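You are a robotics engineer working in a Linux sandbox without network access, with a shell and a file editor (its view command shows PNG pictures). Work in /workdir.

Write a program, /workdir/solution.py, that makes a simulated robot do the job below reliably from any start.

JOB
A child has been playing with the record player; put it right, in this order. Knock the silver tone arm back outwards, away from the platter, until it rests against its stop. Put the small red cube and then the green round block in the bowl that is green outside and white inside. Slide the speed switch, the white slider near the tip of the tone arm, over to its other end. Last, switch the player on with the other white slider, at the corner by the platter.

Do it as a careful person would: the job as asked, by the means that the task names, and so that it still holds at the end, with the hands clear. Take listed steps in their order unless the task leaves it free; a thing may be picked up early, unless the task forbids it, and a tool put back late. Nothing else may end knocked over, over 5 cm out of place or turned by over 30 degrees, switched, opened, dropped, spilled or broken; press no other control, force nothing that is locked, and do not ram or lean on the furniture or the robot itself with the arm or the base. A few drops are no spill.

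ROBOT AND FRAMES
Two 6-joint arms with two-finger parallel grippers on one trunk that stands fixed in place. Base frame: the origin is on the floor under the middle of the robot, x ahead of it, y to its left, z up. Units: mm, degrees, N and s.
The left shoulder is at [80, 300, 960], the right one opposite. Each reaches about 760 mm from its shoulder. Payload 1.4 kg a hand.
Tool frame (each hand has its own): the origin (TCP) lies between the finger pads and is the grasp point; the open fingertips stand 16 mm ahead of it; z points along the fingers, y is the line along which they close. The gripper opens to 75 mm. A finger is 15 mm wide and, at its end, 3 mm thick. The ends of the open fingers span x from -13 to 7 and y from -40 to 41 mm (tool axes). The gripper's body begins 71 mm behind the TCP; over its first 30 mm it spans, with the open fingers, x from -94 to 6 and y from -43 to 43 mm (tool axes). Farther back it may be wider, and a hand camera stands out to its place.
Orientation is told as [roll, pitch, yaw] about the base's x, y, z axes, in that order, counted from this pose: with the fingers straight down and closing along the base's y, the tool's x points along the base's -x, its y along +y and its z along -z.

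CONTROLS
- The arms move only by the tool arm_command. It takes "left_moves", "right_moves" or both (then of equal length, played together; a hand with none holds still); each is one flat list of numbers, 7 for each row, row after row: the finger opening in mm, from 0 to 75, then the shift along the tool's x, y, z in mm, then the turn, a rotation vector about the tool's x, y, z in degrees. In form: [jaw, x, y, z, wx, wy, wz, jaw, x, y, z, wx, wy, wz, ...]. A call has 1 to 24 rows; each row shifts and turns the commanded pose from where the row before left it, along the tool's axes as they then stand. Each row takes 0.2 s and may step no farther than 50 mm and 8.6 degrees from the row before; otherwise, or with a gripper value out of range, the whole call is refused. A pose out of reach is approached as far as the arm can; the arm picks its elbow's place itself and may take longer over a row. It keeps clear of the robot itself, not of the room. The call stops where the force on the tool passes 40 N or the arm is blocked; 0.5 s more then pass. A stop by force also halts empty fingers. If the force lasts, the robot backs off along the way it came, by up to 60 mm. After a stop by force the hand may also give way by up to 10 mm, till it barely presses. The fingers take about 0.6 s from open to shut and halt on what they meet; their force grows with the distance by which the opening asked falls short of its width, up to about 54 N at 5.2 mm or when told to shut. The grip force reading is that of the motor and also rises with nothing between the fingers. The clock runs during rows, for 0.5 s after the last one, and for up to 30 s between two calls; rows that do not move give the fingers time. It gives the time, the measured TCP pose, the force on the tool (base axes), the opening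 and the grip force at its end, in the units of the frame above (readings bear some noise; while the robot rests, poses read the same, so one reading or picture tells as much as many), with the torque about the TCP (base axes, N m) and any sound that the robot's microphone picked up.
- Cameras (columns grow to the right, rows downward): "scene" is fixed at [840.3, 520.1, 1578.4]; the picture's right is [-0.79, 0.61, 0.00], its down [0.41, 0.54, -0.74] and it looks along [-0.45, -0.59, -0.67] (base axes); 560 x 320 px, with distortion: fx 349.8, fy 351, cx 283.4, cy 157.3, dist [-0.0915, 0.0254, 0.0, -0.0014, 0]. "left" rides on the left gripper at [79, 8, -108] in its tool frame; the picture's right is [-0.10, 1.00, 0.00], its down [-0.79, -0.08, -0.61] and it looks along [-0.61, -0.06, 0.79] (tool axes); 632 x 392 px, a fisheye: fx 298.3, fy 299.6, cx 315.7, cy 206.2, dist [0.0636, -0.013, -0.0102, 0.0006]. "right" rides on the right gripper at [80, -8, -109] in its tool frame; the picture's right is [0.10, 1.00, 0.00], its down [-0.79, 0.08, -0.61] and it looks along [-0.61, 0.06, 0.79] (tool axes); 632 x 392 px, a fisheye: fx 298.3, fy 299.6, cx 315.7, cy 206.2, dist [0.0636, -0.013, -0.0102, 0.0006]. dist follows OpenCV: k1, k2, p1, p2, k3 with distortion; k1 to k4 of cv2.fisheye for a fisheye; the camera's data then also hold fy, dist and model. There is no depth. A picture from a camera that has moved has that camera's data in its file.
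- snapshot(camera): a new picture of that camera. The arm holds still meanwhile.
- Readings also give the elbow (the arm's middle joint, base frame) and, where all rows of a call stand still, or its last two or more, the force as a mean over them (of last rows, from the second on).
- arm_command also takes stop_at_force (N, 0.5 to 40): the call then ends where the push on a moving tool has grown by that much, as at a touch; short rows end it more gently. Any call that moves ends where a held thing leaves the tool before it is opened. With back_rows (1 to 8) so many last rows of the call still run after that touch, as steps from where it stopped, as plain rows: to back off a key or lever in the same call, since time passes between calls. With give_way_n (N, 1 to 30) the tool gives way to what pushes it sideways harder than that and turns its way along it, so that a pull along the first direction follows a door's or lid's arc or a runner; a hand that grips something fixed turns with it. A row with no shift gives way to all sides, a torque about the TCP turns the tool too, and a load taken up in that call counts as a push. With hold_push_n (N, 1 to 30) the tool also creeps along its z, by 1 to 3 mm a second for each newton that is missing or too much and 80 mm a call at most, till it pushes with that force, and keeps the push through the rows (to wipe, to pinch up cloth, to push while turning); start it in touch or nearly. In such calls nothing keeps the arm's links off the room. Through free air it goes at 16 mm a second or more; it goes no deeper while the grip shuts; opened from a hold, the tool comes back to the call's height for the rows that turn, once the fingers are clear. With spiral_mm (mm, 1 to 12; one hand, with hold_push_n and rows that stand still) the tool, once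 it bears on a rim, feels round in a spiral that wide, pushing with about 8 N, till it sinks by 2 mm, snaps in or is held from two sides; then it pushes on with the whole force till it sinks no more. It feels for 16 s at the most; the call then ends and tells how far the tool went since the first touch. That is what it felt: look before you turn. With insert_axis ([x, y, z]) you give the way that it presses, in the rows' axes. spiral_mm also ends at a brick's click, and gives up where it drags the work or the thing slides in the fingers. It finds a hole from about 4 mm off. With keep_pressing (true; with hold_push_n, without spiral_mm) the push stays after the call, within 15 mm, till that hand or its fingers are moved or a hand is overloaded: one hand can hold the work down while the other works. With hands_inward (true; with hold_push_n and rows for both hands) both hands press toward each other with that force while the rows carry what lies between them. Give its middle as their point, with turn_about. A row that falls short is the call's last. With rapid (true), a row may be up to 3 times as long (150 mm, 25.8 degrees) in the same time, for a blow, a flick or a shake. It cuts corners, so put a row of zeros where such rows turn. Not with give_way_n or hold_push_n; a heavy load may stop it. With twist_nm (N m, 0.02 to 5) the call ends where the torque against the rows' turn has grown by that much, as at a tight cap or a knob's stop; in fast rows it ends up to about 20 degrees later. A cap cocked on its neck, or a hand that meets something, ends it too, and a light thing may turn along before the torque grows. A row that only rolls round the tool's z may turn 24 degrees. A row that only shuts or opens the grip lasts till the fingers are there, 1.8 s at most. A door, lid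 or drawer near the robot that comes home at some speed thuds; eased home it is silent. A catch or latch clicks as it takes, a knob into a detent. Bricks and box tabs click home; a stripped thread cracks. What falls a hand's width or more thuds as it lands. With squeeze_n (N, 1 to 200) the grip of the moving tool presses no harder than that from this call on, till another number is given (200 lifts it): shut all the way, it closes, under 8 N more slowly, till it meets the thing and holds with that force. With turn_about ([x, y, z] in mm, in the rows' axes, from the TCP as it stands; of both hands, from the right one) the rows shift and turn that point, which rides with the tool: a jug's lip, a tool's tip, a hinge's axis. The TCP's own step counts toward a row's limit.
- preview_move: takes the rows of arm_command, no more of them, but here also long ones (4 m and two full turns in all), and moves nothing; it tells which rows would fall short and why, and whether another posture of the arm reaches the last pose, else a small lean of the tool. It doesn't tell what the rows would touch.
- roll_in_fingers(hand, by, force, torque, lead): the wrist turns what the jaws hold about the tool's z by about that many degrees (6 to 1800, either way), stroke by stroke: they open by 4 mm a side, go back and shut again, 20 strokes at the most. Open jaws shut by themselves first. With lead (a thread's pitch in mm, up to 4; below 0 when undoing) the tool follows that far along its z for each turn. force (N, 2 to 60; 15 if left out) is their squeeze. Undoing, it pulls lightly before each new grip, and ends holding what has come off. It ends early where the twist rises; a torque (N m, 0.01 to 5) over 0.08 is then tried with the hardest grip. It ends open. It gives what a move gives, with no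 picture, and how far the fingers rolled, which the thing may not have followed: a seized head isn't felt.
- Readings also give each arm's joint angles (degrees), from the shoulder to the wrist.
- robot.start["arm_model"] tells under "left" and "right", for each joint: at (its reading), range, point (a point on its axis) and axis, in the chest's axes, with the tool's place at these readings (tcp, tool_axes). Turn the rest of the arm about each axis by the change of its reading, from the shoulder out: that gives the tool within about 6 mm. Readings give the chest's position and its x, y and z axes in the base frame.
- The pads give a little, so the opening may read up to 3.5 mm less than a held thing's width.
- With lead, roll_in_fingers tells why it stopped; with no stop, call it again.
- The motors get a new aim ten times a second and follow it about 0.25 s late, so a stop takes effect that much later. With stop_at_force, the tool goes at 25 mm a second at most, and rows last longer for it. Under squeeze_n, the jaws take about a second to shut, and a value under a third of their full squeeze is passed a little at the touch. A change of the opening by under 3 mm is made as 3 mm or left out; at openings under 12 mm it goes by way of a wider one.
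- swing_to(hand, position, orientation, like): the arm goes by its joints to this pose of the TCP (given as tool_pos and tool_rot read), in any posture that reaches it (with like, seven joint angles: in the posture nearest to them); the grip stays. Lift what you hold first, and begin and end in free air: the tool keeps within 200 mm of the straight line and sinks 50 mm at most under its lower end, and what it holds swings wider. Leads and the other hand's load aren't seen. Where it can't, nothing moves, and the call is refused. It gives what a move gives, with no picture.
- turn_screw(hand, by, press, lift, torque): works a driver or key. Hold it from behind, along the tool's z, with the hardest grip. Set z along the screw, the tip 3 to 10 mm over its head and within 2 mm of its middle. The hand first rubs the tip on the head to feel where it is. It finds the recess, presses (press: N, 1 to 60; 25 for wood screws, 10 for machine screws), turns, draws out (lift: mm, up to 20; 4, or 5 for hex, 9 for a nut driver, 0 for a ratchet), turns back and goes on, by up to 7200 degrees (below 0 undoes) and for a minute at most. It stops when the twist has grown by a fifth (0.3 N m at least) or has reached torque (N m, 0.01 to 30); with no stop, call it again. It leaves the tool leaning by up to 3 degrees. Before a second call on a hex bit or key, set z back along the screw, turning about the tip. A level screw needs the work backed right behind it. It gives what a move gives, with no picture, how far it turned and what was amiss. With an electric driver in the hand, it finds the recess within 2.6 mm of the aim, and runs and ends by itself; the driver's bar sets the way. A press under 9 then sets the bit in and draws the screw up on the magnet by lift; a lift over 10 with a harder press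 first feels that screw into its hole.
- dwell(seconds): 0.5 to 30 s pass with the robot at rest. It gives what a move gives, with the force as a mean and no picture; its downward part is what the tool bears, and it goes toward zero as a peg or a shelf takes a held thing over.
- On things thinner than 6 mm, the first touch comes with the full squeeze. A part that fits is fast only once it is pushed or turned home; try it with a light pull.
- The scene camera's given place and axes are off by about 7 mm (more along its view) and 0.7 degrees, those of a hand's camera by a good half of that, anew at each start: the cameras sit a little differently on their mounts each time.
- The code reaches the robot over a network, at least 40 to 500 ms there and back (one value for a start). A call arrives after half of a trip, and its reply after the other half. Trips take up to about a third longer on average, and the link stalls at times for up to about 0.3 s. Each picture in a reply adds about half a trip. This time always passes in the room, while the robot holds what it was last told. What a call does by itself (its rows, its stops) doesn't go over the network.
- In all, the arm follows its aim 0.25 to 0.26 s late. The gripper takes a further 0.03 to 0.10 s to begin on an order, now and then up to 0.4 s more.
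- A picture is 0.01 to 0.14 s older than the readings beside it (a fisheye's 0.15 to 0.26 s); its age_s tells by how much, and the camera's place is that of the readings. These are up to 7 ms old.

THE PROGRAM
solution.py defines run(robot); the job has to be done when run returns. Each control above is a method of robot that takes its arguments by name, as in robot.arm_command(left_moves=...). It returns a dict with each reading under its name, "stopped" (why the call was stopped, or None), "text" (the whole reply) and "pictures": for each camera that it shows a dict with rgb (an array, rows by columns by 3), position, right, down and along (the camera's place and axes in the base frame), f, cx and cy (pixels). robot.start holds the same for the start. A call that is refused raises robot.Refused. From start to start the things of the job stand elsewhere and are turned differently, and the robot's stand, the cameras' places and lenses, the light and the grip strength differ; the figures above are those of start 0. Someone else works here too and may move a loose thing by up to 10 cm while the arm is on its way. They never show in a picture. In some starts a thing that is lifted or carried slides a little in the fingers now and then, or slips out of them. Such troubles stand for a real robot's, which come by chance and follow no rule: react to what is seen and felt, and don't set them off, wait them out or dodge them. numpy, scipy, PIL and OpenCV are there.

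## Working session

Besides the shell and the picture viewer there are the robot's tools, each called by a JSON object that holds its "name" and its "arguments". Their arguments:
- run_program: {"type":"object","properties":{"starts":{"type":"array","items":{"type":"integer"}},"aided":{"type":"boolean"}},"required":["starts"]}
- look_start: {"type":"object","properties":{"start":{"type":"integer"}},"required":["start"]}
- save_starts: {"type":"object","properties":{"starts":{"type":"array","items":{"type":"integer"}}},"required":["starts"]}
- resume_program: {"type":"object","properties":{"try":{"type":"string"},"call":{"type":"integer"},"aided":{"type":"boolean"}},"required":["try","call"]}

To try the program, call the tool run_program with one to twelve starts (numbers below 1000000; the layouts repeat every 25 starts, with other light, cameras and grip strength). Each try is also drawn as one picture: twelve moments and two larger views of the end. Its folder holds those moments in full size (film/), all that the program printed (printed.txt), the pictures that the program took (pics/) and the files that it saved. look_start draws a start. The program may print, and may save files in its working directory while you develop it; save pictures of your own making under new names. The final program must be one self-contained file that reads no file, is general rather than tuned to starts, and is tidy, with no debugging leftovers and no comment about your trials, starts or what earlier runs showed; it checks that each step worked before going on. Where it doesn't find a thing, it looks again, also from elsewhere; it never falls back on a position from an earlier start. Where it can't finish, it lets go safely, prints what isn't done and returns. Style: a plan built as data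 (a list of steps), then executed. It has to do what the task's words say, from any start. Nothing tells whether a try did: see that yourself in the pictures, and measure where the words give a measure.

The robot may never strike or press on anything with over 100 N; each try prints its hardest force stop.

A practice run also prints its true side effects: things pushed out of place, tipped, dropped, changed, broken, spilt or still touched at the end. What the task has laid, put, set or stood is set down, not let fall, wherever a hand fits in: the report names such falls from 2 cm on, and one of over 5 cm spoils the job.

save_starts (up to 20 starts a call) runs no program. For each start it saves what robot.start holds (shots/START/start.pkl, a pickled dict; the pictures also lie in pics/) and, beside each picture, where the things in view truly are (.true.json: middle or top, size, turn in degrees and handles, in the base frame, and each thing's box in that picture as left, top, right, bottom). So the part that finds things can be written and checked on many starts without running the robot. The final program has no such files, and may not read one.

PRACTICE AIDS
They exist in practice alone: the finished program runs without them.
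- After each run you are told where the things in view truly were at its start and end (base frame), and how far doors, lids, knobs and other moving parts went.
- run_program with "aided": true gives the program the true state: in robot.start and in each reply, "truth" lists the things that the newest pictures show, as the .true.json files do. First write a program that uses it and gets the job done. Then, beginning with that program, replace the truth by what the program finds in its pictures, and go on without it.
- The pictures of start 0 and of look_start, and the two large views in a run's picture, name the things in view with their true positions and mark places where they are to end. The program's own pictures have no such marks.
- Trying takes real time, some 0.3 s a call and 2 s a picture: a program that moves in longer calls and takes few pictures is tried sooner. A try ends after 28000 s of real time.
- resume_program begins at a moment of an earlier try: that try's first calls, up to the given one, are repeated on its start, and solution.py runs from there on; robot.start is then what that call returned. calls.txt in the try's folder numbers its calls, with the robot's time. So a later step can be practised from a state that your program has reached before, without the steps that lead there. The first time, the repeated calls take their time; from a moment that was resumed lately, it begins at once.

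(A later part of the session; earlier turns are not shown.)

{"name": "run_program", "arguments": {"starts": [20,21,22,23,24]}}

```text
start 20: the program ran to its end; ended at 365 s after 128 calls; force stops 0; side effects: none; picture: runs/023_start20/film.png
truly, at the start (base frame, mm): record player tone arm middle [731.0, -10.0, 899.0], turned to 22.0 degrees (shut 0.0, open 47.0); cube block middle [726.0, 135.0, 901.0], turned -175.0 degrees; cereal bowl middle [564.0, -194.0, 835.0], turned -1.0 degrees; round block middle [713.0, 216.0, 916.0], turned 34.0 degrees; record player speed switch middle [551.0, 17.0, 875.0], slid to 16.0 (shut 0.0, open 16.0); cassette recorder record button middle [584.0, -357.0, 859.0], slid to -0.0 (shut 0.0, open 3.0); cassette recorder rewind button middle [584.0, -387.0, 859.0], slid to -0.0 (shut 0.0, open 3.0); cassette recorder play button middle [583.0, -417.0, 859.0], slid to -0.0 (shut 0.0, open 3.0); cassette recorder eject button middle [583.0, -477.0, 859.0], slid to -0.0 (shut 0.0, open 3.0); cassette recorder middle [688.0, -418.0, 828.0], turned -90.0 degrees; record player platter middle [692.0, 162.0, 878.0], turned to -0.0 degrees (shut 0.0, open 360.0); cassette recorder lid middle [703.0, -418.0, 859.0], turned to 0.4 degrees (shut 0.0, open 95.0); cassette middle [547.0, -592.0, 805.0], turned -85.0 degrees; sideboard tape top drawer middle [662.0, -315.0, 662.0], slid to 0.0 (shut 0.0, open 350.0); record player middle [692.0, 122.0, 846.0], turned -90.0 degrees; cassette middle [657.0, -593.0, 805.0], turned -85.0 degrees
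truly, at the end (base frame, mm): record player tone arm middle [725.0, -38.0, 899.0], turned to 0.0 degrees (shut 0.0, open 47.0); cube block middle [582.0, -190.0, 827.0], turned 95.0 degrees; cereal bowl middle [565.0, -194.0, 835.0], turned -1.0 degrees; round block middle [550.0, -184.0, 841.0], turned -168.0 degrees; record player speed switch middle [551.0, 33.0, 875.0], slid to 0.0 (shut 0.0, open 16.0); record player power switch middle [553.0, 287.0, 875.0], slid to 16.0 (shut 0.0, open 16.0); cassette recorder record button middle [584.0, -357.0, 859.0], slid to -0.0 (shut 0.0, open 3.0); cassette recorder rewind button middle [584.0, -387.0, 859.0], slid to -0.0 (shut 0.0, open 3.0); cassette recorder play button middle [583.0, -417.0, 859.0], slid to -0.0 (shut 0.0, open 3.0); cassette recorder stop button middle [583.0, -447.0, 859.0], slid to -0.0 (shut 0.0, open 3.0); cassette recorder eject button middle [583.0, -477.0, 859.0], slid to -0.0 (shut 0.0, open 3.0); record player platter middle [692.0, 162.0, 878.0], turned to 3302.3 degrees (shut 0.0, open 360.0); cassette recorder lid middle [703.0, -418.0, 859.0], turned to 0.4 degrees (shut 0.0, open 95.0); cassette recorder middle [688.0, -418.0, 828.0], turned -90.0 degrees; record player middle [692.0, 122.0, 846.0], turned -90.0 degrees; cassette middle [547.0, -592.0, 805.0], turned -85.0 degrees
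truly, parts that move: record player tone arm turns from 0 (shut) to 47 (open) degrees: 22 at the start, -0 to 22 on the way, 0 at the end; record player speed switch slides from 0 (shut) to 16 (open) mm: 16 at the start, -0 to 16 on the way, 0 at the end; cassette recorder record button slides from 0 (shut) to 3 (open) mm: -0 at the start, -0 to -0 on the way, -0 at the end; cassette recorder rewind button slides from 0 (shut) to 3 (open) mm: -0 at the start, -0 to -0 on the way, -0 at the end; cassette recorder play button slides from 0 (shut) to 3 (open) mm: -0 at the start, -0 to -0 on the way, -0 at the end; cassette recorder eject button slides from 0 (shut) to 3 (open) mm: -0 at the start, -0 to -0 on the way, -0 at the end; record player platter turns from 0 (shut) to 360 (open) degrees: -0 at the start, -1.1 to 3302.3 on the way, 3302.3 at the end; cassette recorder lid turns from 0 (shut) to 95 (open) degrees: 0.4 at the start, 0.4 to 0.4 on the way, 0.4 at the end
Done: knock the tone arm back to its stop.
Done: put the red cube in the bowl.
Done: put the green round block in the bowl.
Done: slide the speed switch to its other end.
Done: switch the player on.

start 21: the program ran to its end; ended at 312 s after 110 calls; force stops 0; side effects: none; picture: runs/023_start21/film.png
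truly, at the start (base frame, mm): record player tone arm middle [707.0, -44.0, 891.0], turned to 22.0 degrees (shut 0.0, open 47.0); cube block middle [623.0, 62.0, 893.0], turned -86.0 degrees; cereal bowl middle [561.0, -235.0, 827.0], turned -83.0 degrees; round block middle [587.0, 176.0, 908.0], turned -133.0 degrees; record player speed switch middle [527.0, -19.0, 867.0], slid to 16.0 (shut 0.0, open 16.0); record player power switch middle [526.0, 267.0, 867.0], slid to 0.0 (shut 0.0, open 16.0); cassette recorder record button middle [563.0, -393.0, 851.0], slid to -0.0 (shut 0.0, open 3.0); cassette recorder rewind button middle [563.0, -423.0, 851.0], slid to -0.0 (shut 0.0, open 3.0); cassette recorder play button middle [563.0, -453.0, 851.0], slid to -0.0 (shut 0.0, open 3.0); cassette recorder stop button middle [563.0, -483.0, 851.0], slid to -0.0 (shut 0.0, open 3.0); cassette recorder eject button middle [563.0, -513.0, 851.0], slid to -0.0 (shut 0.0, open 3.0); cassette recorder middle [668.0, -453.0, 820.0], turned -90.0 degrees; record player platter middle [666.0, 127.0, 870.0], turned to -0.0 degrees (shut 0.0, open 360.0); cassette recorder lid middle [682.0, -452.0, 851.0], turned to 0.4 degrees (shut 0.0, open 95.0); sideboard tape top drawer middle [641.0, -350.0, 654.0], slid to 0.0 (shut 0.0, open 350.0); record player middle [666.0, 87.0, 838.0], turned -90.0 degrees
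truly, at the end (base frame, mm): record player tone arm middle [701.0, -73.0, 891.0], turned to 0.0 degrees (shut 0.0, open 47.0); cube block middle [575.0, -231.0, 816.0], turned -163.0 degrees; cereal bowl middle [561.0, -235.0, 827.0], turned -83.0 degrees; round block middle [545.0, -239.0, 832.0], turned -176.0 degrees; record player speed switch middle [527.0, -3.0, 867.0], slid to 0.0 (shut 0.0, open 16.0); record player power switch middle [526.0, 251.0, 867.0], slid to 16.0 (shut 0.0, open 16.0); cassette recorder record button middle [563.0, -393.0, 851.0], slid to -0.0 (shut 0.0, open 3.0); cassette recorder rewind button middle [563.0, -423.0, 851.0], slid to -0.0 (shut 0.0, open 3.0); cassette recorder play button middle [563.0, -453.0, 851.0], slid to -0.0 (shut 0.0, open 3.0); cassette recorder stop button middle [563.0, -483.0, 851.0], slid to -0.0 (shut 0.0, open 3.0); cassette recorder eject button middle [563.0, -513.0, 851.0], slid to -0.0 (shut 0.0, open 3.0); record player platter middle [666.0, 127.0, 870.0], turned to 3116.9 degrees (shut 0.0, open 360.0); cassette recorder lid middle [682.0, -452.0, 851.0], turned to 0.4 degrees (shut 0.0, open 95.0); cassette recorder middle [668.0, -453.0, 820.0], turned -90.0 degrees; record player middle [666.0, 87.0, 838.0], turned -90.0 degrees; cassette middle [529.0, -628.0, 797.0], turned -84.0 degrees
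truly, parts that move: record player tone arm turns from 0 (shut) to 47 (open) degrees: 22 at the start, -0 to 22 on the way, 0 at the end; record player speed switch slides from 0 (shut) to 16 (open) mm: 16 at the start, -0 to 16 on the way, 0 at the end; record player power switch slides from 0 (shut) to 16 (open) mm: 0 at the start, 0 to 16 on the way, 16 at the end; cassette recorder record button slides from 0 (shut) to 3 (open) mm: -0 at the start, -0 to -0 on the way, -0 at the end; cassette recorder rewind button slides from 0 (shut) to 3 (open) mm: -0 at the start, -0 to -0 on the way, -0 at the end; cassette recorder play button slides from 0 (shut) to 3 (open) mm: -0 at the start, -0 to -0 on the way, -0 at the end; cassette recorder stop button slides from 0 (shut) to 3 (open) mm: -0 at the start, -0 to -0 on the way, -0 at the end; cassette recorder eject button slides from 0 (shut) to 3 (open) mm: -0 at the start, -0 to -0 on the way, -0 at the end
Done: knock the tone arm back to its stop.
Done: put the red cube in the bowl.
Done: put the green round block in the bowl.
Done: slide the speed switch to its other end.
Done: switch the player on.

start 22: the program ran to its end; ended at 422 s after 154 calls; force stops 0; side effects: none; picture: runs/023_start22/film.png
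truly, at the start (base frame, mm): record player tone arm middle [724.0, -106.0, 897.0], turned to 22.0 degrees (shut 0.0, open 47.0); cube block middle [696.0, 20.0, 898.0], turned -172.0 degrees; cereal bowl middle [530.0, -290.0, 832.0], turned 98.0 degrees; round block middle [637.0, 100.0, 913.0], turned -7.0 degrees; record player speed switch middle [547.0, -66.0, 872.0], slid to 16.0 (shut 0.0, open 16.0); record player power switch middle [569.0, 219.0, 872.0], slid to 0.0 (shut 0.0, open 16.0); cassette recorder record button middle [553.0, -442.0, 856.0], slid to -0.0 (shut 0.0, open 3.0); cassette recorder rewind button middle [551.0, -471.0, 856.0], slid to -0.0 (shut 0.0, open 3.0); cassette recorder play button middle [549.0, -501.0, 856.0], slid to -0.0 (shut 0.0, open 3.0); cassette recorder stop button middle [546.0, -531.0, 856.0], slid to -0.0 (shut 0.0, open 3.0); cassette recorder eject button middle [544.0, -561.0, 856.0], slid to -0.0 (shut 0.0, open 3.0); cassette recorder middle [653.0, -509.0, 826.0], turned -94.0 degrees; cassette recorder lid middle [667.0, -511.0, 857.0], turned to 0.4 degrees (shut 0.0, open 95.0); sideboard tape top drawer middle [635.0, -405.0, 660.0], slid to 0.0 (shut 0.0, open 350.0); record player platter middle [698.0, 69.0, 876.0], turned to -0.0 degrees (shut 0.0, open 360.0); vinyl record middle [779.0, -308.0, 799.0], turned -64.0 degrees
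truly, at the end (base frame, mm): record player tone arm middle [717.0, -133.0, 897.0], turned to 0.0 degrees (shut 0.0, open 47.0); cube block middle [546.0, -291.0, 823.0], turned -2.0 degrees; cereal bowl middle [530.0, -290.0, 832.0], turned 98.0 degrees; round block middle [510.0, -292.0, 836.0], turned -117.0 degrees; record player speed switch middle [548.0, -50.0, 872.0], slid to 0.0 (shut 0.0, open 16.0); record player power switch middle [568.0, 203.0, 872.0], slid to 16.0 (shut 0.0, open 16.0); cassette recorder record button middle [553.0, -442.0, 856.0], slid to -0.0 (shut 0.0, open 3.0); cassette recorder rewind button middle [551.0, -471.0, 856.0], slid to -0.0 (shut 0.0, open 3.0); cassette recorder play button middle [549.0, -501.0, 856.0], slid to -0.0 (shut 0.0, open 3.0); cassette recorder stop button middle [546.0, -531.0, 856.0], slid to -0.0 (shut 0.0, open 3.0); cassette recorder eject button middle [544.0, -561.0, 856.0], slid to -0.0 (shut 0.0, open 3.0); cassette recorder lid middle [667.0, -511.0, 857.0], turned to 0.4 degrees (shut 0.0, open 95.0); cassette recorder middle [653.0, -509.0, 826.0], turned -94.0 degrees; record player platter middle [698.0, 69.0, 876.0], turned to 3024.7 degrees (shut 0.0, open 360.0); vinyl record middle [779.0, -308.0, 799.0], turned -64.0 degrees; record player middle [695.0, 29.0, 843.0], turned -94.0 degrees
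truly, parts that move: record player tone arm turns from 0 (shut) to 47 (open) degrees: 22 at the start, -0 to 22 on the way, 0 at the end; record player speed switch slides from 0 (shut) to 16 (open) mm: 16 at the start, -0 to 16 on the way, 0 at the end; record player power switch slides from 0 (shut) to 16 (open) mm: 0 at the start, 0 to 16 on the way, 16 at the end; cassette recorder record button slides from 0 (shut) to 3 (open) mm: -0 at the start, -0 to -0 on the way, -0 at the end; cassette recorder rewind button slides from 0 (shut) to 3 (open) mm: -0 at the start, -0 to -0 on the way, -0 at the end; cassette recorder play button slides from 0 (shut) to 3 (open) mm: -0 at the start, -0 to -0 on the way, -0 at the end; cassette recorder stop button slides from 0 (shut) to 3 (open) mm: -0 at the start, -0 to -0 on the way, -0 at the end; cassette recorder eject button slides from 0 (shut) to 3 (open) mm: -0 at the start, -0 to -0 on the way, -0 at the end
Done: knock the tone arm back to its stop.
Done: put the red cube in the bowl.
Done: put the green round block in the bowl.
Done: slide the speed switch to its other end.
Done: switch the player on.

start 23: the program ran to its end; ended at 331 s after 110 calls; force stops 0; side effects: none; picture: runs/023_start23/film.png
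truly, at the start (base frame, mm): record player tone arm middle [700.0, -97.0, 906.0], turned to 22.0 degrees (shut 0.0, open 47.0); cube block middle [662.0, 116.0, 908.0], turned 161.0 degrees; cereal bowl middle [510.0, -316.0, 842.0], turned 89.0 degrees; round block middle [600.0, -2.0, 923.0], turned -12.0 degrees; record player speed switch middle [521.0, -67.0, 882.0], slid to 16.0 (shut 0.0, open 16.0); record player power switch middle [527.0, 219.0, 882.0], slid to 0.0 (shut 0.0, open 16.0); cassette recorder record button middle [549.0, -442.0, 866.0], slid to -0.0 (shut 0.0, open 3.0); cassette recorder rewind button middle [548.0, -472.0, 866.0], slid to -0.0 (shut 0.0, open 3.0); cassette recorder play button middle [547.0, -502.0, 866.0], slid to -0.0 (shut 0.0, open 3.0); cassette recorder stop button middle [547.0, -532.0, 866.0], slid to -0.0 (shut 0.0, open 3.0); cassette recorder eject button middle [546.0, -562.0, 866.0], slid to -0.0 (shut 0.0, open 3.0); cassette recorder middle [652.0, -504.0, 835.0], turned -91.0 degrees; sideboard tape top drawer middle [628.0, -401.0, 669.0], slid to 0.0 (shut 0.0, open 350.0); cassette recorder lid middle [667.0, -504.0, 866.0], turned to 0.4 degrees (shut 0.0, open 95.0); record player platter middle [664.0, 76.0, 885.0], turned to -0.0 degrees (shut 0.0, open 360.0); record player middle [663.0, 36.0, 853.0], turned -91.0 degrees
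truly, at the end (base frame, mm): record player tone arm middle [694.0, -125.0, 906.0], turned to 0.0 degrees (shut 0.0, open 47.0); cube block middle [530.0, -317.0, 833.0], turned -102.0 degrees; cereal bowl middle [513.0, -317.0, 842.0], turned 90.0 degrees; round block middle [496.0, -319.0, 848.0], turned 4.0 degrees; record player speed switch middle [521.0, -51.0, 882.0], slid to 0.0 (shut 0.0, open 16.0); record player power switch middle [526.0, 203.0, 882.0], slid to 16.0 (shut 0.0, open 16.0); cassette recorder record button middle [549.0, -442.0, 866.0], slid to -0.0 (shut 0.0, open 3.0); cassette recorder rewind button middle [548.0, -472.0, 866.0], slid to -0.0 (shut 0.0, open 3.0); cassette recorder play button middle [547.0, -502.0, 866.0], slid to -0.0 (shut 0.0, open 3.0); cassette recorder stop button middle [547.0, -532.0, 866.0], slid to -0.0 (shut 0.0, open 3.0); cassette recorder eject button middle [546.0, -562.0, 866.0], slid to -0.0 (shut 0.0, open 3.0); record player platter middle [664.0, 76.0, 885.0], turned to 2873.1 degrees (shut 0.0, open 360.0); cassette recorder lid middle [667.0, -504.0, 866.0], turned to 0.4 degrees (shut 0.0, open 95.0); cassette recorder middle [652.0, -504.0, 835.0], turned -91.0 degrees; record player middle [663.0, 36.0, 853.0], turned -91.0 degrees; vinyl record middle [767.0, -296.0, 809.0], turned -61.0 degrees
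truly, parts that move: record player tone arm turns from 0 (shut) to 47 (open) degrees: 22 at the start, -0 to 22 on the way, 0 at the end; record player speed switch slides from 0 (shut) to 16 (open) mm: 16 at the start, -0 to 16 on the way, 0 at the end; record player power switch slides from 0 (shut) to 16 (open) mm: 0 at the start, 0 to 16 on the way, 16 at the end; cassette recorder record button slides from 0 (shut) to 3 (open) mm: -0 at the start, -0 to -0 on the way, -0 at the end; cassette recorder rewind button slides from 0 (shut) to 3 (open) mm: -0 at the start, -0 to -0 on the way, -0 at the end; cassette recorder play button slides from 0 (shut) to 3 (open) mm: -0 at the start, -0 to -0 on the way, -0 at the end; cassette recorder stop button slides from 0 (shut) to 3 (open) mm: -0 at the start, -0 to -0 on the way, -0 at the end; cassette recorder eject button slides from 0 (shut) to 3 (open) mm: -0 at the start, -0 to -0 on the way, -0 at the end
Done: knock the tone arm back to its stop.
Done: put the red cube in the bowl.
Done: put the green round block in the bowl.
Done: slide the speed switch to its other end.
Done: switch the player on.

start 24: the program ran to its end; ended at 303 s after 112 calls; force stops 0; side effects: none; picture: runs/023_start24/film.png
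truly, at the start (base frame, mm): record player tone arm middle [711.0, 40.0, 905.0], turned to 22.0 degrees (shut 0.0, open 47.0); cube block middle [599.0, 196.0, 906.0], turned 92.0 degrees; cereal bowl middle [571.0, -175.0, 840.0], turned 68.0 degrees; round block middle [642.0, 293.0, 921.0], turned 144.0 degrees; record player speed switch middle [529.0, 49.0, 880.0], slid to 16.0 (shut 0.0, open 16.0); record player power switch middle [503.0, 334.0, 880.0], slid to 0.0 (shut 0.0, open 16.0); cassette recorder record button middle [599.0, -320.0, 864.0], slid to -0.0 (shut 0.0, open 3.0); cassette recorder rewind button middle [601.0, -350.0, 864.0], slid to -0.0 (shut 0.0, open 3.0); cassette recorder play button middle [604.0, -380.0, 864.0], slid to -0.0 (shut 0.0, open 3.0); cassette recorder stop button middle [607.0, -410.0, 864.0], slid to -0.0 (shut 0.0, open 3.0); cassette recorder eject button middle [610.0, -440.0, 864.0], slid to -0.0 (shut 0.0, open 3.0); record player platter middle [655.0, 207.0, 884.0], turned to -0.0 degrees (shut 0.0, open 360.0); record player middle [659.0, 167.0, 851.0], turned -85.0 degrees; cassette recorder middle [709.0, -370.0, 834.0], turned -85.0 degrees; cassette middle [585.0, -557.0, 811.0], turned -79.0 degrees; cassette recorder lid middle [723.0, -369.0, 865.0], turned to 0.4 degrees (shut 0.0, open 95.0)
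truly, at the end (base frame, mm): record player tone arm middle [708.0, 11.0, 905.0], turned to 0.0 degrees (shut 0.0, open 47.0); cube block middle [586.0, -170.0, 829.0], turned 105.0 degrees; cereal bowl middle [571.0, -175.0, 840.0], turned 69.0 degrees; round block middle [553.0, -180.0, 844.0], turned 96.0 degrees; record player speed switch middle [528.0, 65.0, 880.0], slid to 0.0 (shut 0.0, open 16.0); record player power switch middle [504.0, 318.0, 880.0], slid to 16.0 (shut 0.0, open 16.0); cassette recorder record button middle [599.0, -320.0, 864.0], slid to -0.0 (shut 0.0, open 3.0); cassette recorder rewind button middle [601.0, -350.0, 864.0], slid to -0.0 (shut 0.0, open 3.0); cassette recorder play button middle [604.0, -380.0, 864.0], slid to -0.0 (shut 0.0, open 3.0); cassette recorder stop button middle [607.0, -410.0, 864.0], slid to -0.0 (shut 0.0, open 3.0); cassette recorder eject button middle [610.0, -440.0, 864.0], slid to -0.0 (shut 0.0, open 3.0); record player platter middle [655.0, 207.0, 884.0], turned to 2952.4 degrees (shut 0.0, open 360.0); record player middle [659.0, 167.0, 851.0], turned -85.0 degrees; cassette recorder lid middle [723.0, -369.0, 865.0], turned to 0.4 degrees (shut 0.0, open 95.0); cassette recorder middle [709.0, -370.0, 834.0], turned -85.0 degrees; cassette middle [585.0, -557.0, 811.0], turned -79.0 degrees
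truly, parts that move: record player tone arm turns from 0 (shut) to 47 (open) degrees: 22 at the start, -0 to 22 on the way, 0 at the end; record player speed switch slides from 0 (shut) to 16 (open) mm: 16 at the start, -0 to 16 on the way, 0 at the end; record player power switch slides from 0 (shut) to 16 (open) mm: 0 at the start, 0 to 16 on the way, 16 at the end; cassette recorder record button slides from 0 (shut) to 3 (open) mm: -0 at the start, -0 to -0 on the way, -0 at the end; cassette recorder rewind button slides from 0 (shut) to 3 (open) mm: -0 at the start, -0 to -0 on the way, -0 at the end; cassette recorder play button slides from 0 (shut) to 3 (open) mm: -0 at the start, -0 to -0 on the way, -0 at the end; cassette recorder stop button slides from 0 (shut) to 3 (open) mm: -0 at the start, -0 to -0 on the way, -0 at the end; cassette recorder eject button slides from 0 (shut) to 3 (open) mm: -0 at the start, -0 to -0 on the way, -0 at the end
Done: knock the tone arm back to its stop.
Done: put the red cube in the bowl.
Done: put the green round block in the bowl.
Done: slide the speed switch to its other end.
Done: switch the player on.
```

View /workdir/runs/023_start22/film.png

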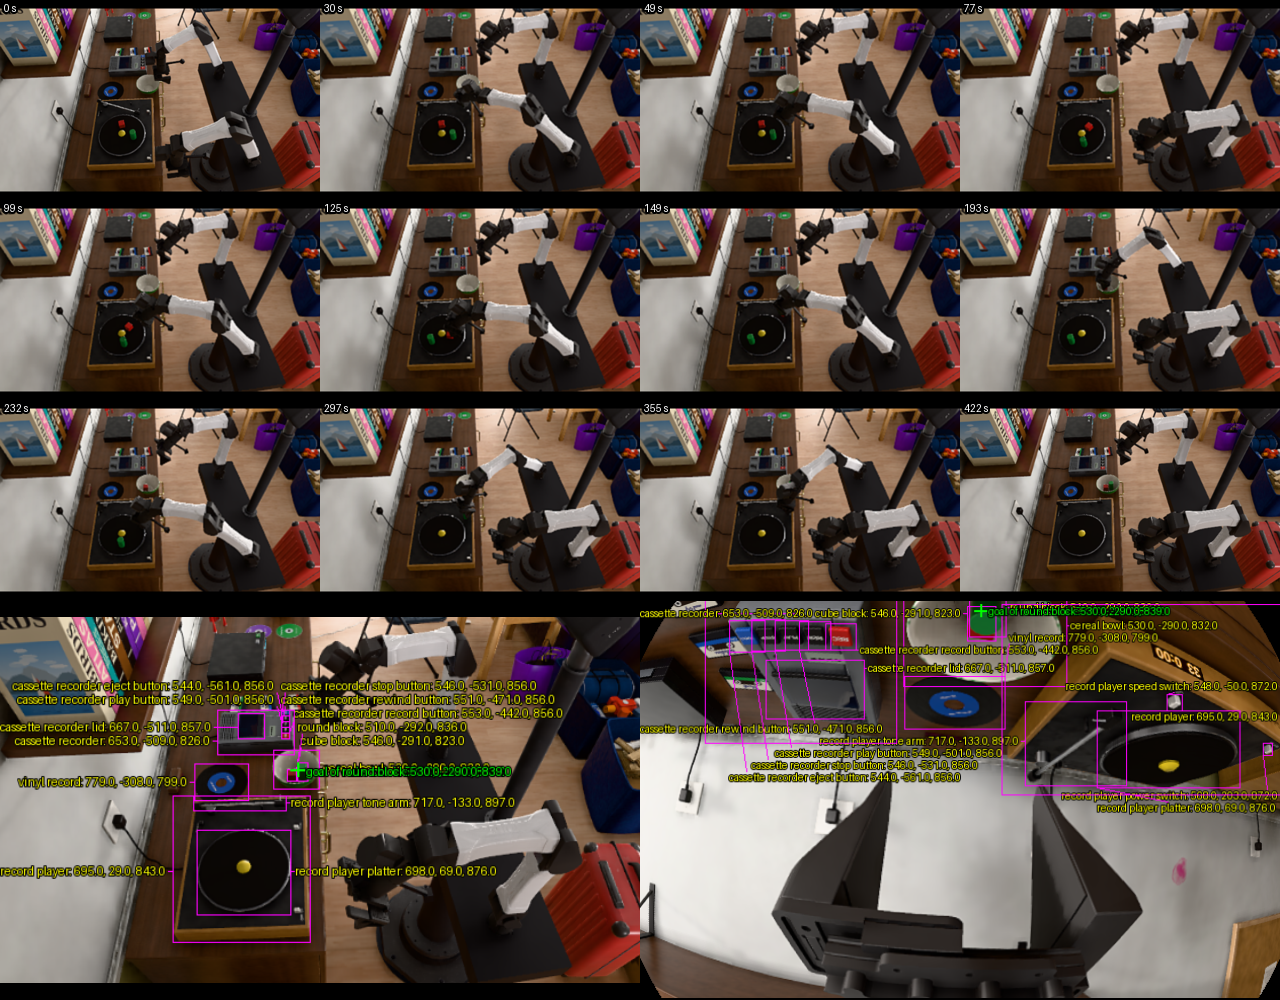

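{"name": "run_program", "arguments": {"starts": [4000,51226,7302,90403,12529,333305,6181,808082,45558,271834,1460,999986]}}

```text
start 4000: the program ran to its end; ended at 384 s after 137 calls; force stops 0; side effects: none; picture: runs/024_start4000/film.png
truly, at the start (base frame, mm): record player tone arm middle [728.0, -109.0, 890.0], turned to 22.0 degrees (shut 0.0, open 47.0); cube block middle [683.0, 102.0, 891.0], turned 116.0 degrees; cereal bowl middle [552.0, -293.0, 825.0], turned -48.0 degrees; round block middle [703.0, 163.0, 906.0], turned 171.0 degrees; record player speed switch middle [551.0, -68.0, 865.0], slid to 16.0 (shut 0.0, open 16.0); record player power switch middle [576.0, 217.0, 865.0], slid to 0.0 (shut 0.0, open 16.0); cassette recorder record button middle [554.0, -444.0, 849.0], slid to -0.0 (shut 0.0, open 3.0); cassette recorder rewind button middle [552.0, -474.0, 849.0], slid to -0.0 (shut 0.0, open 3.0); cassette recorder play button middle [549.0, -504.0, 849.0], slid to -0.0 (shut 0.0, open 3.0); cassette recorder stop button middle [547.0, -533.0, 849.0], slid to -0.0 (shut 0.0, open 3.0); cassette recorder eject button middle [544.0, -563.0, 849.0], slid to -0.0 (shut 0.0, open 3.0); cassette recorder middle [654.0, -513.0, 819.0], turned -95.0 degrees; cassette recorder lid middle [668.0, -514.0, 850.0], turned to 0.4 degrees (shut 0.0, open 95.0); sideboard tape top drawer middle [636.0, -408.0, 653.0], slid to 0.0 (shut 0.0, open 350.0); record player platter middle [703.0, 65.0, 869.0], turned to -0.0 degrees (shut 0.0, open 360.0); vinyl record middle [781.0, -313.0, 792.0], turned -65.0 degrees
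truly, at the end (base frame, mm): record player tone arm middle [720.0, -137.0, 890.0], turned to 0.0 degrees (shut 0.0, open 47.0); cube block middle [567.0, -295.0, 814.0], turned 5.0 degrees; cereal bowl middle [552.0, -293.0, 825.0], turned -48.0 degrees; round block middle [535.0, -294.0, 831.0], turned 172.0 degrees; record player speed switch middle [553.0, -52.0, 865.0], slid to 0.0 (shut 0.0, open 16.0); record player power switch middle [574.0, 201.0, 865.0], slid to 16.0 (shut 0.0, open 16.0); cassette recorder record button middle [554.0, -444.0, 849.0], slid to -0.0 (shut 0.0, open 3.0); cassette recorder rewind button middle [552.0, -474.0, 849.0], slid to -0.0 (shut 0.0, open 3.0); cassette recorder play button middle [549.0, -504.0, 849.0], slid to -0.0 (shut 0.0, open 3.0); cassette recorder stop button middle [547.0, -533.0, 849.0], slid to -0.0 (shut 0.0, open 3.0); cassette recorder eject button middle [544.0, -563.0, 849.0], slid to -0.0 (shut 0.0, open 3.0); cassette recorder lid middle [668.0, -514.0, 850.0], turned to 0.4 degrees (shut 0.0, open 95.0); cassette recorder middle [654.0, -513.0, 819.0], turned -95.0 degrees; record player platter middle [703.0, 65.0, 869.0], turned to 2932.8 degrees (shut 0.0, open 360.0); vinyl record middle [781.0, -313.0, 792.0], turned -65.0 degrees; record player middle [700.0, 26.0, 836.0], turned -95.0 degrees
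truly, parts that move: record player tone arm turns from 0 (shut) to 47 (open) degrees: 22 at the start, -0 to 22 on the way, 0 at the end; record player speed switch slides from 0 (shut) to 16 (open) mm: 16 at the start, -0 to 16 on the way, 0 at the end; record player power switch slides from 0 (shut) to 16 (open) mm: 0 at the start, 0 to 16 on the way, 16 at the end; cassette recorder record button slides from 0 (shut) to 3 (open) mm: -0 at the start, -0 to -0 on the way, -0 at the end; cassette recorder rewind button slides from 0 (shut) to 3 (open) mm: -0 at the start, -0 to -0 on the way, -0 at the end; cassette recorder play button slides from 0 (shut) to 3 (open) mm: -0 at the start, -0 to -0 on the way, -0 at the end; cassette recorder stop button slides from 0 (shut) to 3 (open) mm: -0 at the start, -0 to -0 on the way, -0 at the end; cassette recorder eject button slides from 0 (shut) to 3 (open) mm: -0 at the start, -0 to -0 on the way, -0 at the end
Done: knock the tone arm back to its stop.
Done: put the red cube in the bowl.
Done: put the green round block in the bowl.
Done: slide the speed switch to its other end.
Done: switch the player on.

start 51226: the program ran to its end; ended at 325 s after 124 calls; force stops 0; side effects: none; picture: runs/024_start51226/film.png
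truly, at the start (base frame, mm): record player tone arm middle [723.0, -109.0, 890.0], turned to 22.0 degrees (shut 0.0, open 47.0); cube block middle [697.0, 14.0, 892.0], turned 110.0 degrees; cereal bowl middle [560.0, -327.0, 826.0], turned 92.0 degrees; round block middle [633.0, 118.0, 907.0], turned -157.0 degrees; record player speed switch middle [546.0, -67.0, 866.0], slid to 16.0 (shut 0.0, open 16.0); record player power switch middle [572.0, 218.0, 866.0], slid to 0.0 (shut 0.0, open 16.0); cassette recorder record button middle [547.0, -443.0, 850.0], slid to -0.0 (shut 0.0, open 3.0); cassette recorder rewind button middle [544.0, -472.0, 850.0], slid to -0.0 (shut 0.0, open 3.0); cassette recorder play button middle [541.0, -502.0, 850.0], slid to -0.0 (shut 0.0, open 3.0); cassette recorder stop button middle [538.0, -532.0, 850.0], slid to -0.0 (shut 0.0, open 3.0); cassette recorder eject button middle [536.0, -562.0, 850.0], slid to -0.0 (shut 0.0, open 3.0); cassette recorder middle [646.0, -512.0, 820.0], turned -95.0 degrees; cassette recorder lid middle [660.0, -513.0, 851.0], turned to 0.4 degrees (shut 0.0, open 95.0); sideboard tape top drawer middle [628.0, -407.0, 654.0], slid to 0.0 (shut 0.0, open 350.0); record player platter middle [699.0, 66.0, 870.0], turned to -0.0 degrees (shut 0.0, open 360.0); vinyl record middle [774.0, -313.0, 793.0], turned -65.0 degrees
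truly, at the end (base frame, mm): record player tone arm middle [715.0, -137.0, 890.0], turned to 0.0 degrees (shut 0.0, open 47.0); cube block middle [576.0, -332.0, 818.0], turned 1.0 degrees; cereal bowl middle [560.0, -328.0, 826.0], turned 92.0 degrees; round block middle [541.0, -326.0, 830.0], turned 90.0 degrees; record player speed switch middle [547.0, -51.0, 866.0], slid to 0.0 (shut 0.0, open 16.0); record player power switch middle [571.0, 202.0, 866.0], slid to 16.0 (shut 0.0, open 16.0); cassette recorder record button middle [547.0, -443.0, 850.0], slid to -0.0 (shut 0.0, open 3.0); cassette recorder rewind button middle [544.0, -472.0, 850.0], slid to -0.0 (shut 0.0, open 3.0); cassette recorder play button middle [541.0, -502.0, 850.0], slid to -0.0 (shut 0.0, open 3.0); cassette recorder stop button middle [538.0, -532.0, 850.0], slid to -0.0 (shut 0.0, open 3.0); cassette recorder eject button middle [536.0, -562.0, 850.0], slid to -0.0 (shut 0.0, open 3.0); cassette recorder lid middle [660.0, -513.0, 851.0], turned to 0.4 degrees (shut 0.0, open 95.0); cassette recorder middle [646.0, -512.0, 820.0], turned -95.0 degrees; record player platter middle [699.0, 66.0, 870.0], turned to 2843.3 degrees (shut 0.0, open 360.0); vinyl record middle [774.0, -313.0, 793.0], turned -65.0 degrees; record player middle [695.0, 26.0, 837.0], turned -95.0 degrees
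truly, parts that move: record player tone arm turns from 0 (shut) to 47 (open) degrees: 22 at the start, -0 to 22 on the way, 0 at the end; record player speed switch slides from 0 (shut) to 16 (open) mm: 16 at the start, -0 to 16 on the way, 0 at the end; record player power switch slides from 0 (shut) to 16 (open) mm: 0 at the start, 0 to 16 on the way, 16 at the end; cassette recorder record button slides from 0 (shut) to 3 (open) mm: -0 at the start, -0 to -0 on the way, -0 at the end; cassette recorder rewind button slides from 0 (shut) to 3 (open) mm: -0 at the start, -0 to -0 on the way, -0 at the end; cassette recorder play button slides from 0 (shut) to 3 (open) mm: -0 at the start, -0 to -0 on the way, -0 at the end; cassette recorder stop button slides from 0 (shut) to 3 (open) mm: -0 at the start, -0 to -0 on the way, -0 at the end; cassette recorder eject button slides from 0 (shut) to 3 (open) mm: -0 at the start, -0 to -0 on the way, -0 at the end
Done: knock the tone arm back to its stop.
Done: put the red cube in the bowl.
Done: put the green round block in the bowl.
Done: slide the speed switch to its other end.
Done: switch the player on.

start 7302: the program ran to its end; ended at 300 s after 120 calls; force stops 0; side effects: none; picture: runs/024_start7302/film.png
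truly, at the start (base frame, mm): record player tone arm middle [723.0, -75.0, 898.0], turned to 22.0 degrees (shut 0.0, open 47.0); cube block middle [728.0, 11.0, 899.0], turned -44.0 degrees; cereal bowl middle [528.0, -229.0, 833.0], turned 171.0 degrees; round block middle [601.0, 127.0, 914.0], turned 83.0 degrees; record player speed switch middle [546.0, -34.0, 873.0], slid to 16.0 (shut 0.0, open 16.0); record player power switch middle [571.0, 251.0, 873.0], slid to 0.0 (shut 0.0, open 16.0); cassette recorder record button middle [548.0, -409.0, 857.0], slid to -0.0 (shut 0.0, open 3.0); cassette recorder rewind button middle [545.0, -439.0, 857.0], slid to -0.0 (shut 0.0, open 3.0); cassette recorder play button middle [543.0, -469.0, 857.0], slid to -0.0 (shut 0.0, open 3.0); cassette recorder stop button middle [540.0, -499.0, 857.0], slid to -0.0 (shut 0.0, open 3.0); cassette recorder eject button middle [538.0, -529.0, 857.0], slid to -0.0 (shut 0.0, open 3.0); cassette recorder middle [647.0, -478.0, 827.0], turned -95.0 degrees; cassette recorder lid middle [662.0, -479.0, 858.0], turned to 0.4 degrees (shut 0.0, open 95.0); sideboard tape top drawer middle [630.0, -374.0, 661.0], slid to 0.0 (shut 0.0, open 350.0); cassette middle [493.0, -640.0, 804.0], turned -90.0 degrees; record player platter middle [698.0, 100.0, 877.0], turned to -0.0 degrees (shut 0.0, open 360.0)
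truly, at the end (base frame, mm): record player tone arm middle [715.0, -103.0, 898.0], turned to 0.0 degrees (shut 0.0, open 47.0); cube block middle [543.0, -225.0, 822.0], turned -167.0 degrees; cereal bowl middle [528.0, -228.0, 833.0], turned 171.0 degrees; round block middle [511.0, -232.0, 839.0], turned -10.0 degrees; record player speed switch middle [547.0, -18.0, 873.0], slid to 0.0 (shut 0.0, open 16.0); record player power switch middle [570.0, 235.0, 873.0], slid to 16.0 (shut 0.0, open 16.0); cassette recorder record button middle [548.0, -409.0, 857.0], slid to -0.0 (shut 0.0, open 3.0); cassette recorder rewind button middle [545.0, -439.0, 857.0], slid to -0.0 (shut 0.0, open 3.0); cassette recorder play button middle [543.0, -469.0, 857.0], slid to -0.0 (shut 0.0, open 3.0); cassette recorder stop button middle [540.0, -499.0, 857.0], slid to -0.0 (shut 0.0, open 3.0); cassette recorder eject button middle [538.0, -529.0, 857.0], slid to -0.0 (shut 0.0, open 3.0); cassette recorder lid middle [662.0, -479.0, 858.0], turned to 0.4 degrees (shut 0.0, open 95.0); cassette recorder middle [647.0, -478.0, 827.0], turned -95.0 degrees; record player platter middle [698.0, 100.0, 877.0], turned to 2735.3 degrees (shut 0.0, open 360.0); record player middle [695.0, 60.0, 844.0], turned -95.0 degrees; vinyl record middle [775.0, -279.0, 800.0], turned -65.0 degrees
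truly, parts that move: record player tone arm turns from 0 (shut) to 47 (open) degrees: 22 at the start, -0 to 22 on the way, 0 at the end; record player speed switch slides from 0 (shut) to 16 (open) mm: 16 at the start, -0 to 16 on the way, 0 at the end; record player power switch slides from 0 (shut) to 16 (open) mm: 0 at the start, 0 to 16 on the way, 16 at the end; cassette recorder record button slides from 0 (shut) to 3 (open) mm: -0 at the start, -0 to -0 on the way, -0 at the end; cassette recorder rewind button slides from 0 (shut) to 3 (open) mm: -0 at the start, -0 to -0 on the way, -0 at the end; cassette recorder play button slides from 0 (shut) to 3 (open) mm: -0 at the start, -0 to -0 on the way, -0 at the end; cassette recorder stop button slides from 0 (shut) to 3 (open) mm: -0 at the start, -0 to -0 on the way, -0 at the end; cassette recorder eject button slides from 0 (shut) to 3 (open) mm: -0 at the start, -0 to -0 on the way, -0 at the end
Done: knock the tone arm back to its stop.
Done: put the red cube in the bowl.
Done: put the green round block in the bowl.
Done: slide the speed switch to its other end.
Done: switch the player on.

start 90403: the program ran to its end; ended at 246 s after 92 calls; force stops 0; side effects: none; picture: runs/024_start90403/film.png
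truly, at the start (base frame, mm): record player tone arm middle [565.0, -468.0, 905.0], turned to 22.0 degrees (shut 0.0, open 47.0); cube block middle [630.0, -387.0, 906.0], turned 58.0 degrees; cereal bowl middle [318.0, -537.0, 840.0], turned 71.0 degrees; round block middle [641.0, -213.0, 921.0], turned 169.0 degrees; record player speed switch middle [441.0, -335.0, 880.0], slid to 16.0 (shut 0.0, open 16.0); record player power switch middle [620.0, -112.0, 880.0], slid to 0.0 (shut 0.0, open 16.0); cassette recorder record button middle [234.0, -648.0, 864.0], slid to -0.0 (shut 0.0, open 3.0); cassette recorder rewind button middle [215.0, -672.0, 864.0], slid to -0.0 (shut 0.0, open 3.0); cassette recorder play button middle [196.0, -695.0, 864.0], slid to -0.0 (shut 0.0, open 3.0); cassette recorder stop button middle [178.0, -718.0, 864.0], slid to -0.0 (shut 0.0, open 3.0); cassette recorder eject button middle [159.0, -742.0, 864.0], slid to -0.0 (shut 0.0, open 3.0); cassette recorder middle [278.0, -761.0, 834.0], turned -129.0 degrees; cassette recorder lid middle [289.0, -770.0, 865.0], turned to 0.4 degrees (shut 0.0, open 95.0); cassette middle [60.0, -809.0, 811.0], turned -123.0 degrees; sideboard tape top drawer middle [322.0, -664.0, 668.0], slid to 0.0 (shut 0.0, open 350.0); cassette middle [145.0, -878.0, 811.0], turned -123.0 degrees
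truly, at the end (base frame, mm): record player tone arm middle [543.0, -486.0, 905.0], turned to 0.0 degrees (shut 0.0, open 47.0); cube block middle [329.0, -547.0, 829.0], turned 49.0 degrees; cereal bowl middle [319.0, -538.0, 840.0], turned 71.0 degrees; round block middle [305.0, -526.0, 847.0], turned 114.0 degrees; record player power switch middle [610.0, -124.0, 880.0], slid to 16.0 (shut 0.0, open 16.0); cassette recorder record button middle [234.0, -648.0, 864.0], slid to -0.0 (shut 0.0, open 3.0); cassette recorder rewind button middle [215.0, -672.0, 864.0], slid to -0.0 (shut 0.0, open 3.0); cassette recorder play button middle [196.0, -695.0, 864.0], slid to -0.0 (shut 0.0, open 3.0); cassette recorder stop button middle [178.0, -718.0, 864.0], slid to -0.0 (shut 0.0, open 3.0); cassette recorder eject button middle [159.0, -742.0, 864.0], slid to -0.0 (shut 0.0, open 3.0); cassette recorder lid middle [289.0, -770.0, 865.0], turned to 0.4 degrees (shut 0.0, open 95.0); cassette recorder middle [278.0, -761.0, 834.0], turned -129.0 degrees; vinyl record middle [496.0, -666.0, 807.0], turned -99.0 degrees; cassette middle [60.0, -809.0, 811.0], turned -123.0 degrees; cassette middle [145.0, -878.0, 811.0], turned -123.0 degrees; sideboard tape top drawer middle [322.0, -664.0, 668.0], slid to 0.0 (shut 0.0, open 350.0)
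truly, parts that move: record player tone arm turns from 0 (shut) to 47 (open) degrees: 22 at the start, -0 to 22 on the way, 0 at the end; record player speed switch slides from 0 (shut) to 16 (open) mm: 16 at the start, -0 to 16 on the way, 0 at the end; record player power switch slides from 0 (shut) to 16 (open) mm: 0 at the start, 0 to 16 on the way, 16 at the end; cassette recorder record button slides from 0 (shut) to 3 (open) mm: -0 at the start, -0 to -0 on the way, -0 at the end; cassette recorder rewind button slides from 0 (shut) to 3 (open) mm: -0 at the start, -0 to -0 on the way, -0 at the end; cassette recorder play button slides from 0 (shut) to 3 (open) mm: -0 at the start, -0 to -0 on the way, -0 at the end; cassette recorder stop button slides from 0 (shut) to 3 (open) mm: -0 at the start, -0 to -0 on the way, -0 at the end; cassette recorder eject button slides from 0 (shut) to 3 (open) mm: -0 at the start, -0 to -0 on the way, -0 at the end
Done: knock the tone arm back to its stop.
Done: put the red cube in the bowl.
Done: put the green round block in the bowl.
Done: slide the speed switch to its other end.
Done: switch the player on.

start 12529: the program ran to its end; ended at 274 s after 110 calls; force stops 0; side effects: none; picture: runs/024_start12529/film.png
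truly, at the start (base frame, mm): record player tone arm middle [706.0, -25.0, 890.0], turned to 22.0 degrees (shut 0.0, open 47.0); cube block middle [658.0, 48.0, 892.0], turned -73.0 degrees; cereal bowl middle [552.0, -239.0, 826.0], turned -121.0 degrees; round block middle [624.0, 189.0, 907.0], turned -98.0 degrees; record player speed switch middle [525.0, -15.0, 866.0], slid to 16.0 (shut 0.0, open 16.0); record player power switch middle [500.0, 270.0, 866.0], slid to 0.0 (shut 0.0, open 16.0); cassette recorder record button middle [592.0, -384.0, 850.0], slid to -0.0 (shut 0.0, open 3.0); cassette recorder eject button middle [603.0, -504.0, 850.0], slid to -0.0 (shut 0.0, open 3.0); record player platter middle [651.0, 143.0, 870.0], turned to -0.0 degrees (shut 0.0, open 360.0); record player middle [655.0, 103.0, 837.0], turned -85.0 degrees; cassette recorder middle [702.0, -435.0, 820.0], turned -85.0 degrees; cassette recorder lid middle [716.0, -434.0, 851.0], turned to 0.4 degrees (shut 0.0, open 95.0); sideboard tape top drawer middle [666.0, -335.0, 653.0], slid to 0.0 (shut 0.0, open 350.0); cassette middle [578.0, -622.0, 797.0], turned -80.0 degrees; vinyl record middle [793.0, -216.0, 793.0], turned -55.0 degrees; paper shredder switch middle [529.0, 458.0, 519.0], slid to 0.0 (shut 0.0, open 16.0)
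truly, at the end (base frame, mm): record player tone arm middle [703.0, -54.0, 890.0], turned to 0.0 degrees (shut 0.0, open 47.0); cube block middle [566.0, -239.0, 815.0], turned -171.0 degrees; cereal bowl middle [554.0, -240.0, 826.0], turned -119.0 degrees; round block middle [535.0, -244.0, 830.0], turned 165.0 degrees; record player speed switch middle [523.0, 1.0, 866.0], slid to 0.0 (shut 0.0, open 16.0); record player power switch middle [501.0, 254.0, 866.0], slid to 16.0 (shut 0.0, open 16.0); cassette recorder record button middle [592.0, -384.0, 850.0], slid to -0.0 (shut 0.0, open 3.0); cassette recorder rewind button middle [595.0, -414.0, 850.0], slid to -0.0 (shut 0.0, open 3.0); cassette recorder play button middle [597.0, -444.0, 850.0], slid to -0.0 (shut 0.0, open 3.0); cassette recorder stop button middle [600.0, -474.0, 850.0], slid to -0.0 (shut 0.0, open 3.0); cassette recorder eject button middle [603.0, -504.0, 850.0], slid to -0.0 (shut 0.0, open 3.0); record player platter middle [651.0, 143.0, 870.0], turned to 2648.0 degrees (shut 0.0, open 360.0); cassette recorder lid middle [716.0, -434.0, 851.0], turned to 0.4 degrees (shut 0.0, open 95.0); cassette recorder middle [702.0, -435.0, 820.0], turned -85.0 degrees; record player middle [655.0, 103.0, 837.0], turned -85.0 degrees; cassette middle [578.0, -622.0, 797.0], turned -80.0 degrees
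truly, parts that move: record player tone arm turns from 0 (shut) to 47 (open) degrees: 22 at the start, -0 to 22 on the way, 0 at the end; record player speed switch slides from 0 (shut) to 16 (open) mm: 16 at the start, -0 to 16 on the way, 0 at the end; record player power switch slides from 0 (shut) to 16 (open) mm: 0 at the start, 0 to 16 on the way, 16 at the end; cassette recorder record button slides from 0 (shut) to 3 (open) mm: -0 at the start, -0 to -0 on the way, -0 at the end; cassette recorder eject button slides from 0 (shut) to 3 (open) mm: -0 at the start, -0 to -0 on the way, -0 at the end; record player platter turns from 0 (shut) to 360 (open) degrees: -0 at the start, -0 to 2648 on the way, 2648 at the end; cassette recorder lid turns from 0 (shut) to 95 (open) degrees: 0.4 at the start, 0.4 to 0.4 on the way, 0.4 at the end; sideboard tape top drawer slides from 0 (shut) to 350 (open) mm: 0 at the start, 0 to 0 on the way, 0 at the end
Done: knock the tone arm back to its stop.
Done: put the red cube in the bowl.
Done: put the green round block in the bowl.
Done: slide the speed switch to its other end.
Done: switch the player on.

start 333305: the program ran to its end; ended at 189 s after 76 calls; force stops 0; side effects: none; picture: runs/024_start333305/film.png
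truly, at the start (base frame, mm): record player tone arm middle [635.0, 440.0, 905.0], turned to 22.0 degrees (shut 0.0, open 47.0); cube block middle [523.0, 568.0, 907.0], turned 107.0 degrees; cereal bowl middle [643.0, 199.0, 841.0], turned -159.0 degrees; round block middle [431.0, 609.0, 922.0], turned -130.0 degrees; record player speed switch middle [482.0, 342.0, 881.0], slid to 16.0 (shut 0.0, open 16.0); record player power switch middle [296.0, 560.0, 881.0], slid to 0.0 (shut 0.0, open 16.0); record player platter middle [493.0, 544.0, 884.0], turned to -0.0 degrees (shut 0.0, open 360.0); record player middle [519.0, 514.0, 852.0], turned -49.0 degrees; paper shredder switch middle [209.0, 729.0, 534.0], slid to 0.0 (shut 0.0, open 16.0)
truly, at the end (base frame, mm): record player tone arm middle [650.0, 415.0, 905.0], turned to 0.0 degrees (shut 0.0, open 47.0); cube block middle [656.0, 198.0, 830.0], turned 91.0 degrees; cereal bowl middle [643.0, 199.0, 841.0], turned -159.0 degrees; round block middle [623.0, 198.0, 845.0], turned -180.0 degrees; record player speed switch middle [471.0, 355.0, 881.0], slid to 0.0 (shut 0.0, open 16.0); record player power switch middle [306.0, 547.0, 881.0], slid to 16.0 (shut 0.0, open 16.0); record player platter middle [493.0, 544.0, 884.0], turned to 2700.4 degrees (shut 0.0, open 360.0); record player middle [519.0, 514.0, 852.0], turned -49.0 degrees
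truly, parts that move: record player tone arm turns from 0 (shut) to 47 (open) degrees: 22 at the start, -0 to 22 on the way, 0 at the end; record player speed switch slides from 0 (shut) to 16 (open) mm: 16 at the start, -0 to 16 on the way, 0 at the end; record player power switch slides from 0 (shut) to 16 (open) mm: 0 at the start, 0 to 16 on the way, 16 at the end; record player platter turns from 0 (shut) to 360 (open) degrees: -0 at the start, -1.3 to 2700.4 on the way, 2700.4 at the end; paper shredder switch slides from 0 (shut) to 16 (open) mm: 0 at the start, 0 to 0 on the way, 0 at the end; record player cue lever slides from 0 (shut) to 16 (open) mm: 0 at the start, 0 to 0 on the way, 0 at the end; cassette recorder record button slides from 0 (shut) to 3 (open) mm: -0 at the start, -0 to -0 on the way, -0 at the end; cassette recorder rewind button slides from 0 (shut) to 3 (open) mm: -0 at the start, -0 to -0 on the way, -0 at the end
Done: knock the tone arm back to its stop.
Done: put the red cube in the bowl.
Done: put the green round block in the bowl.
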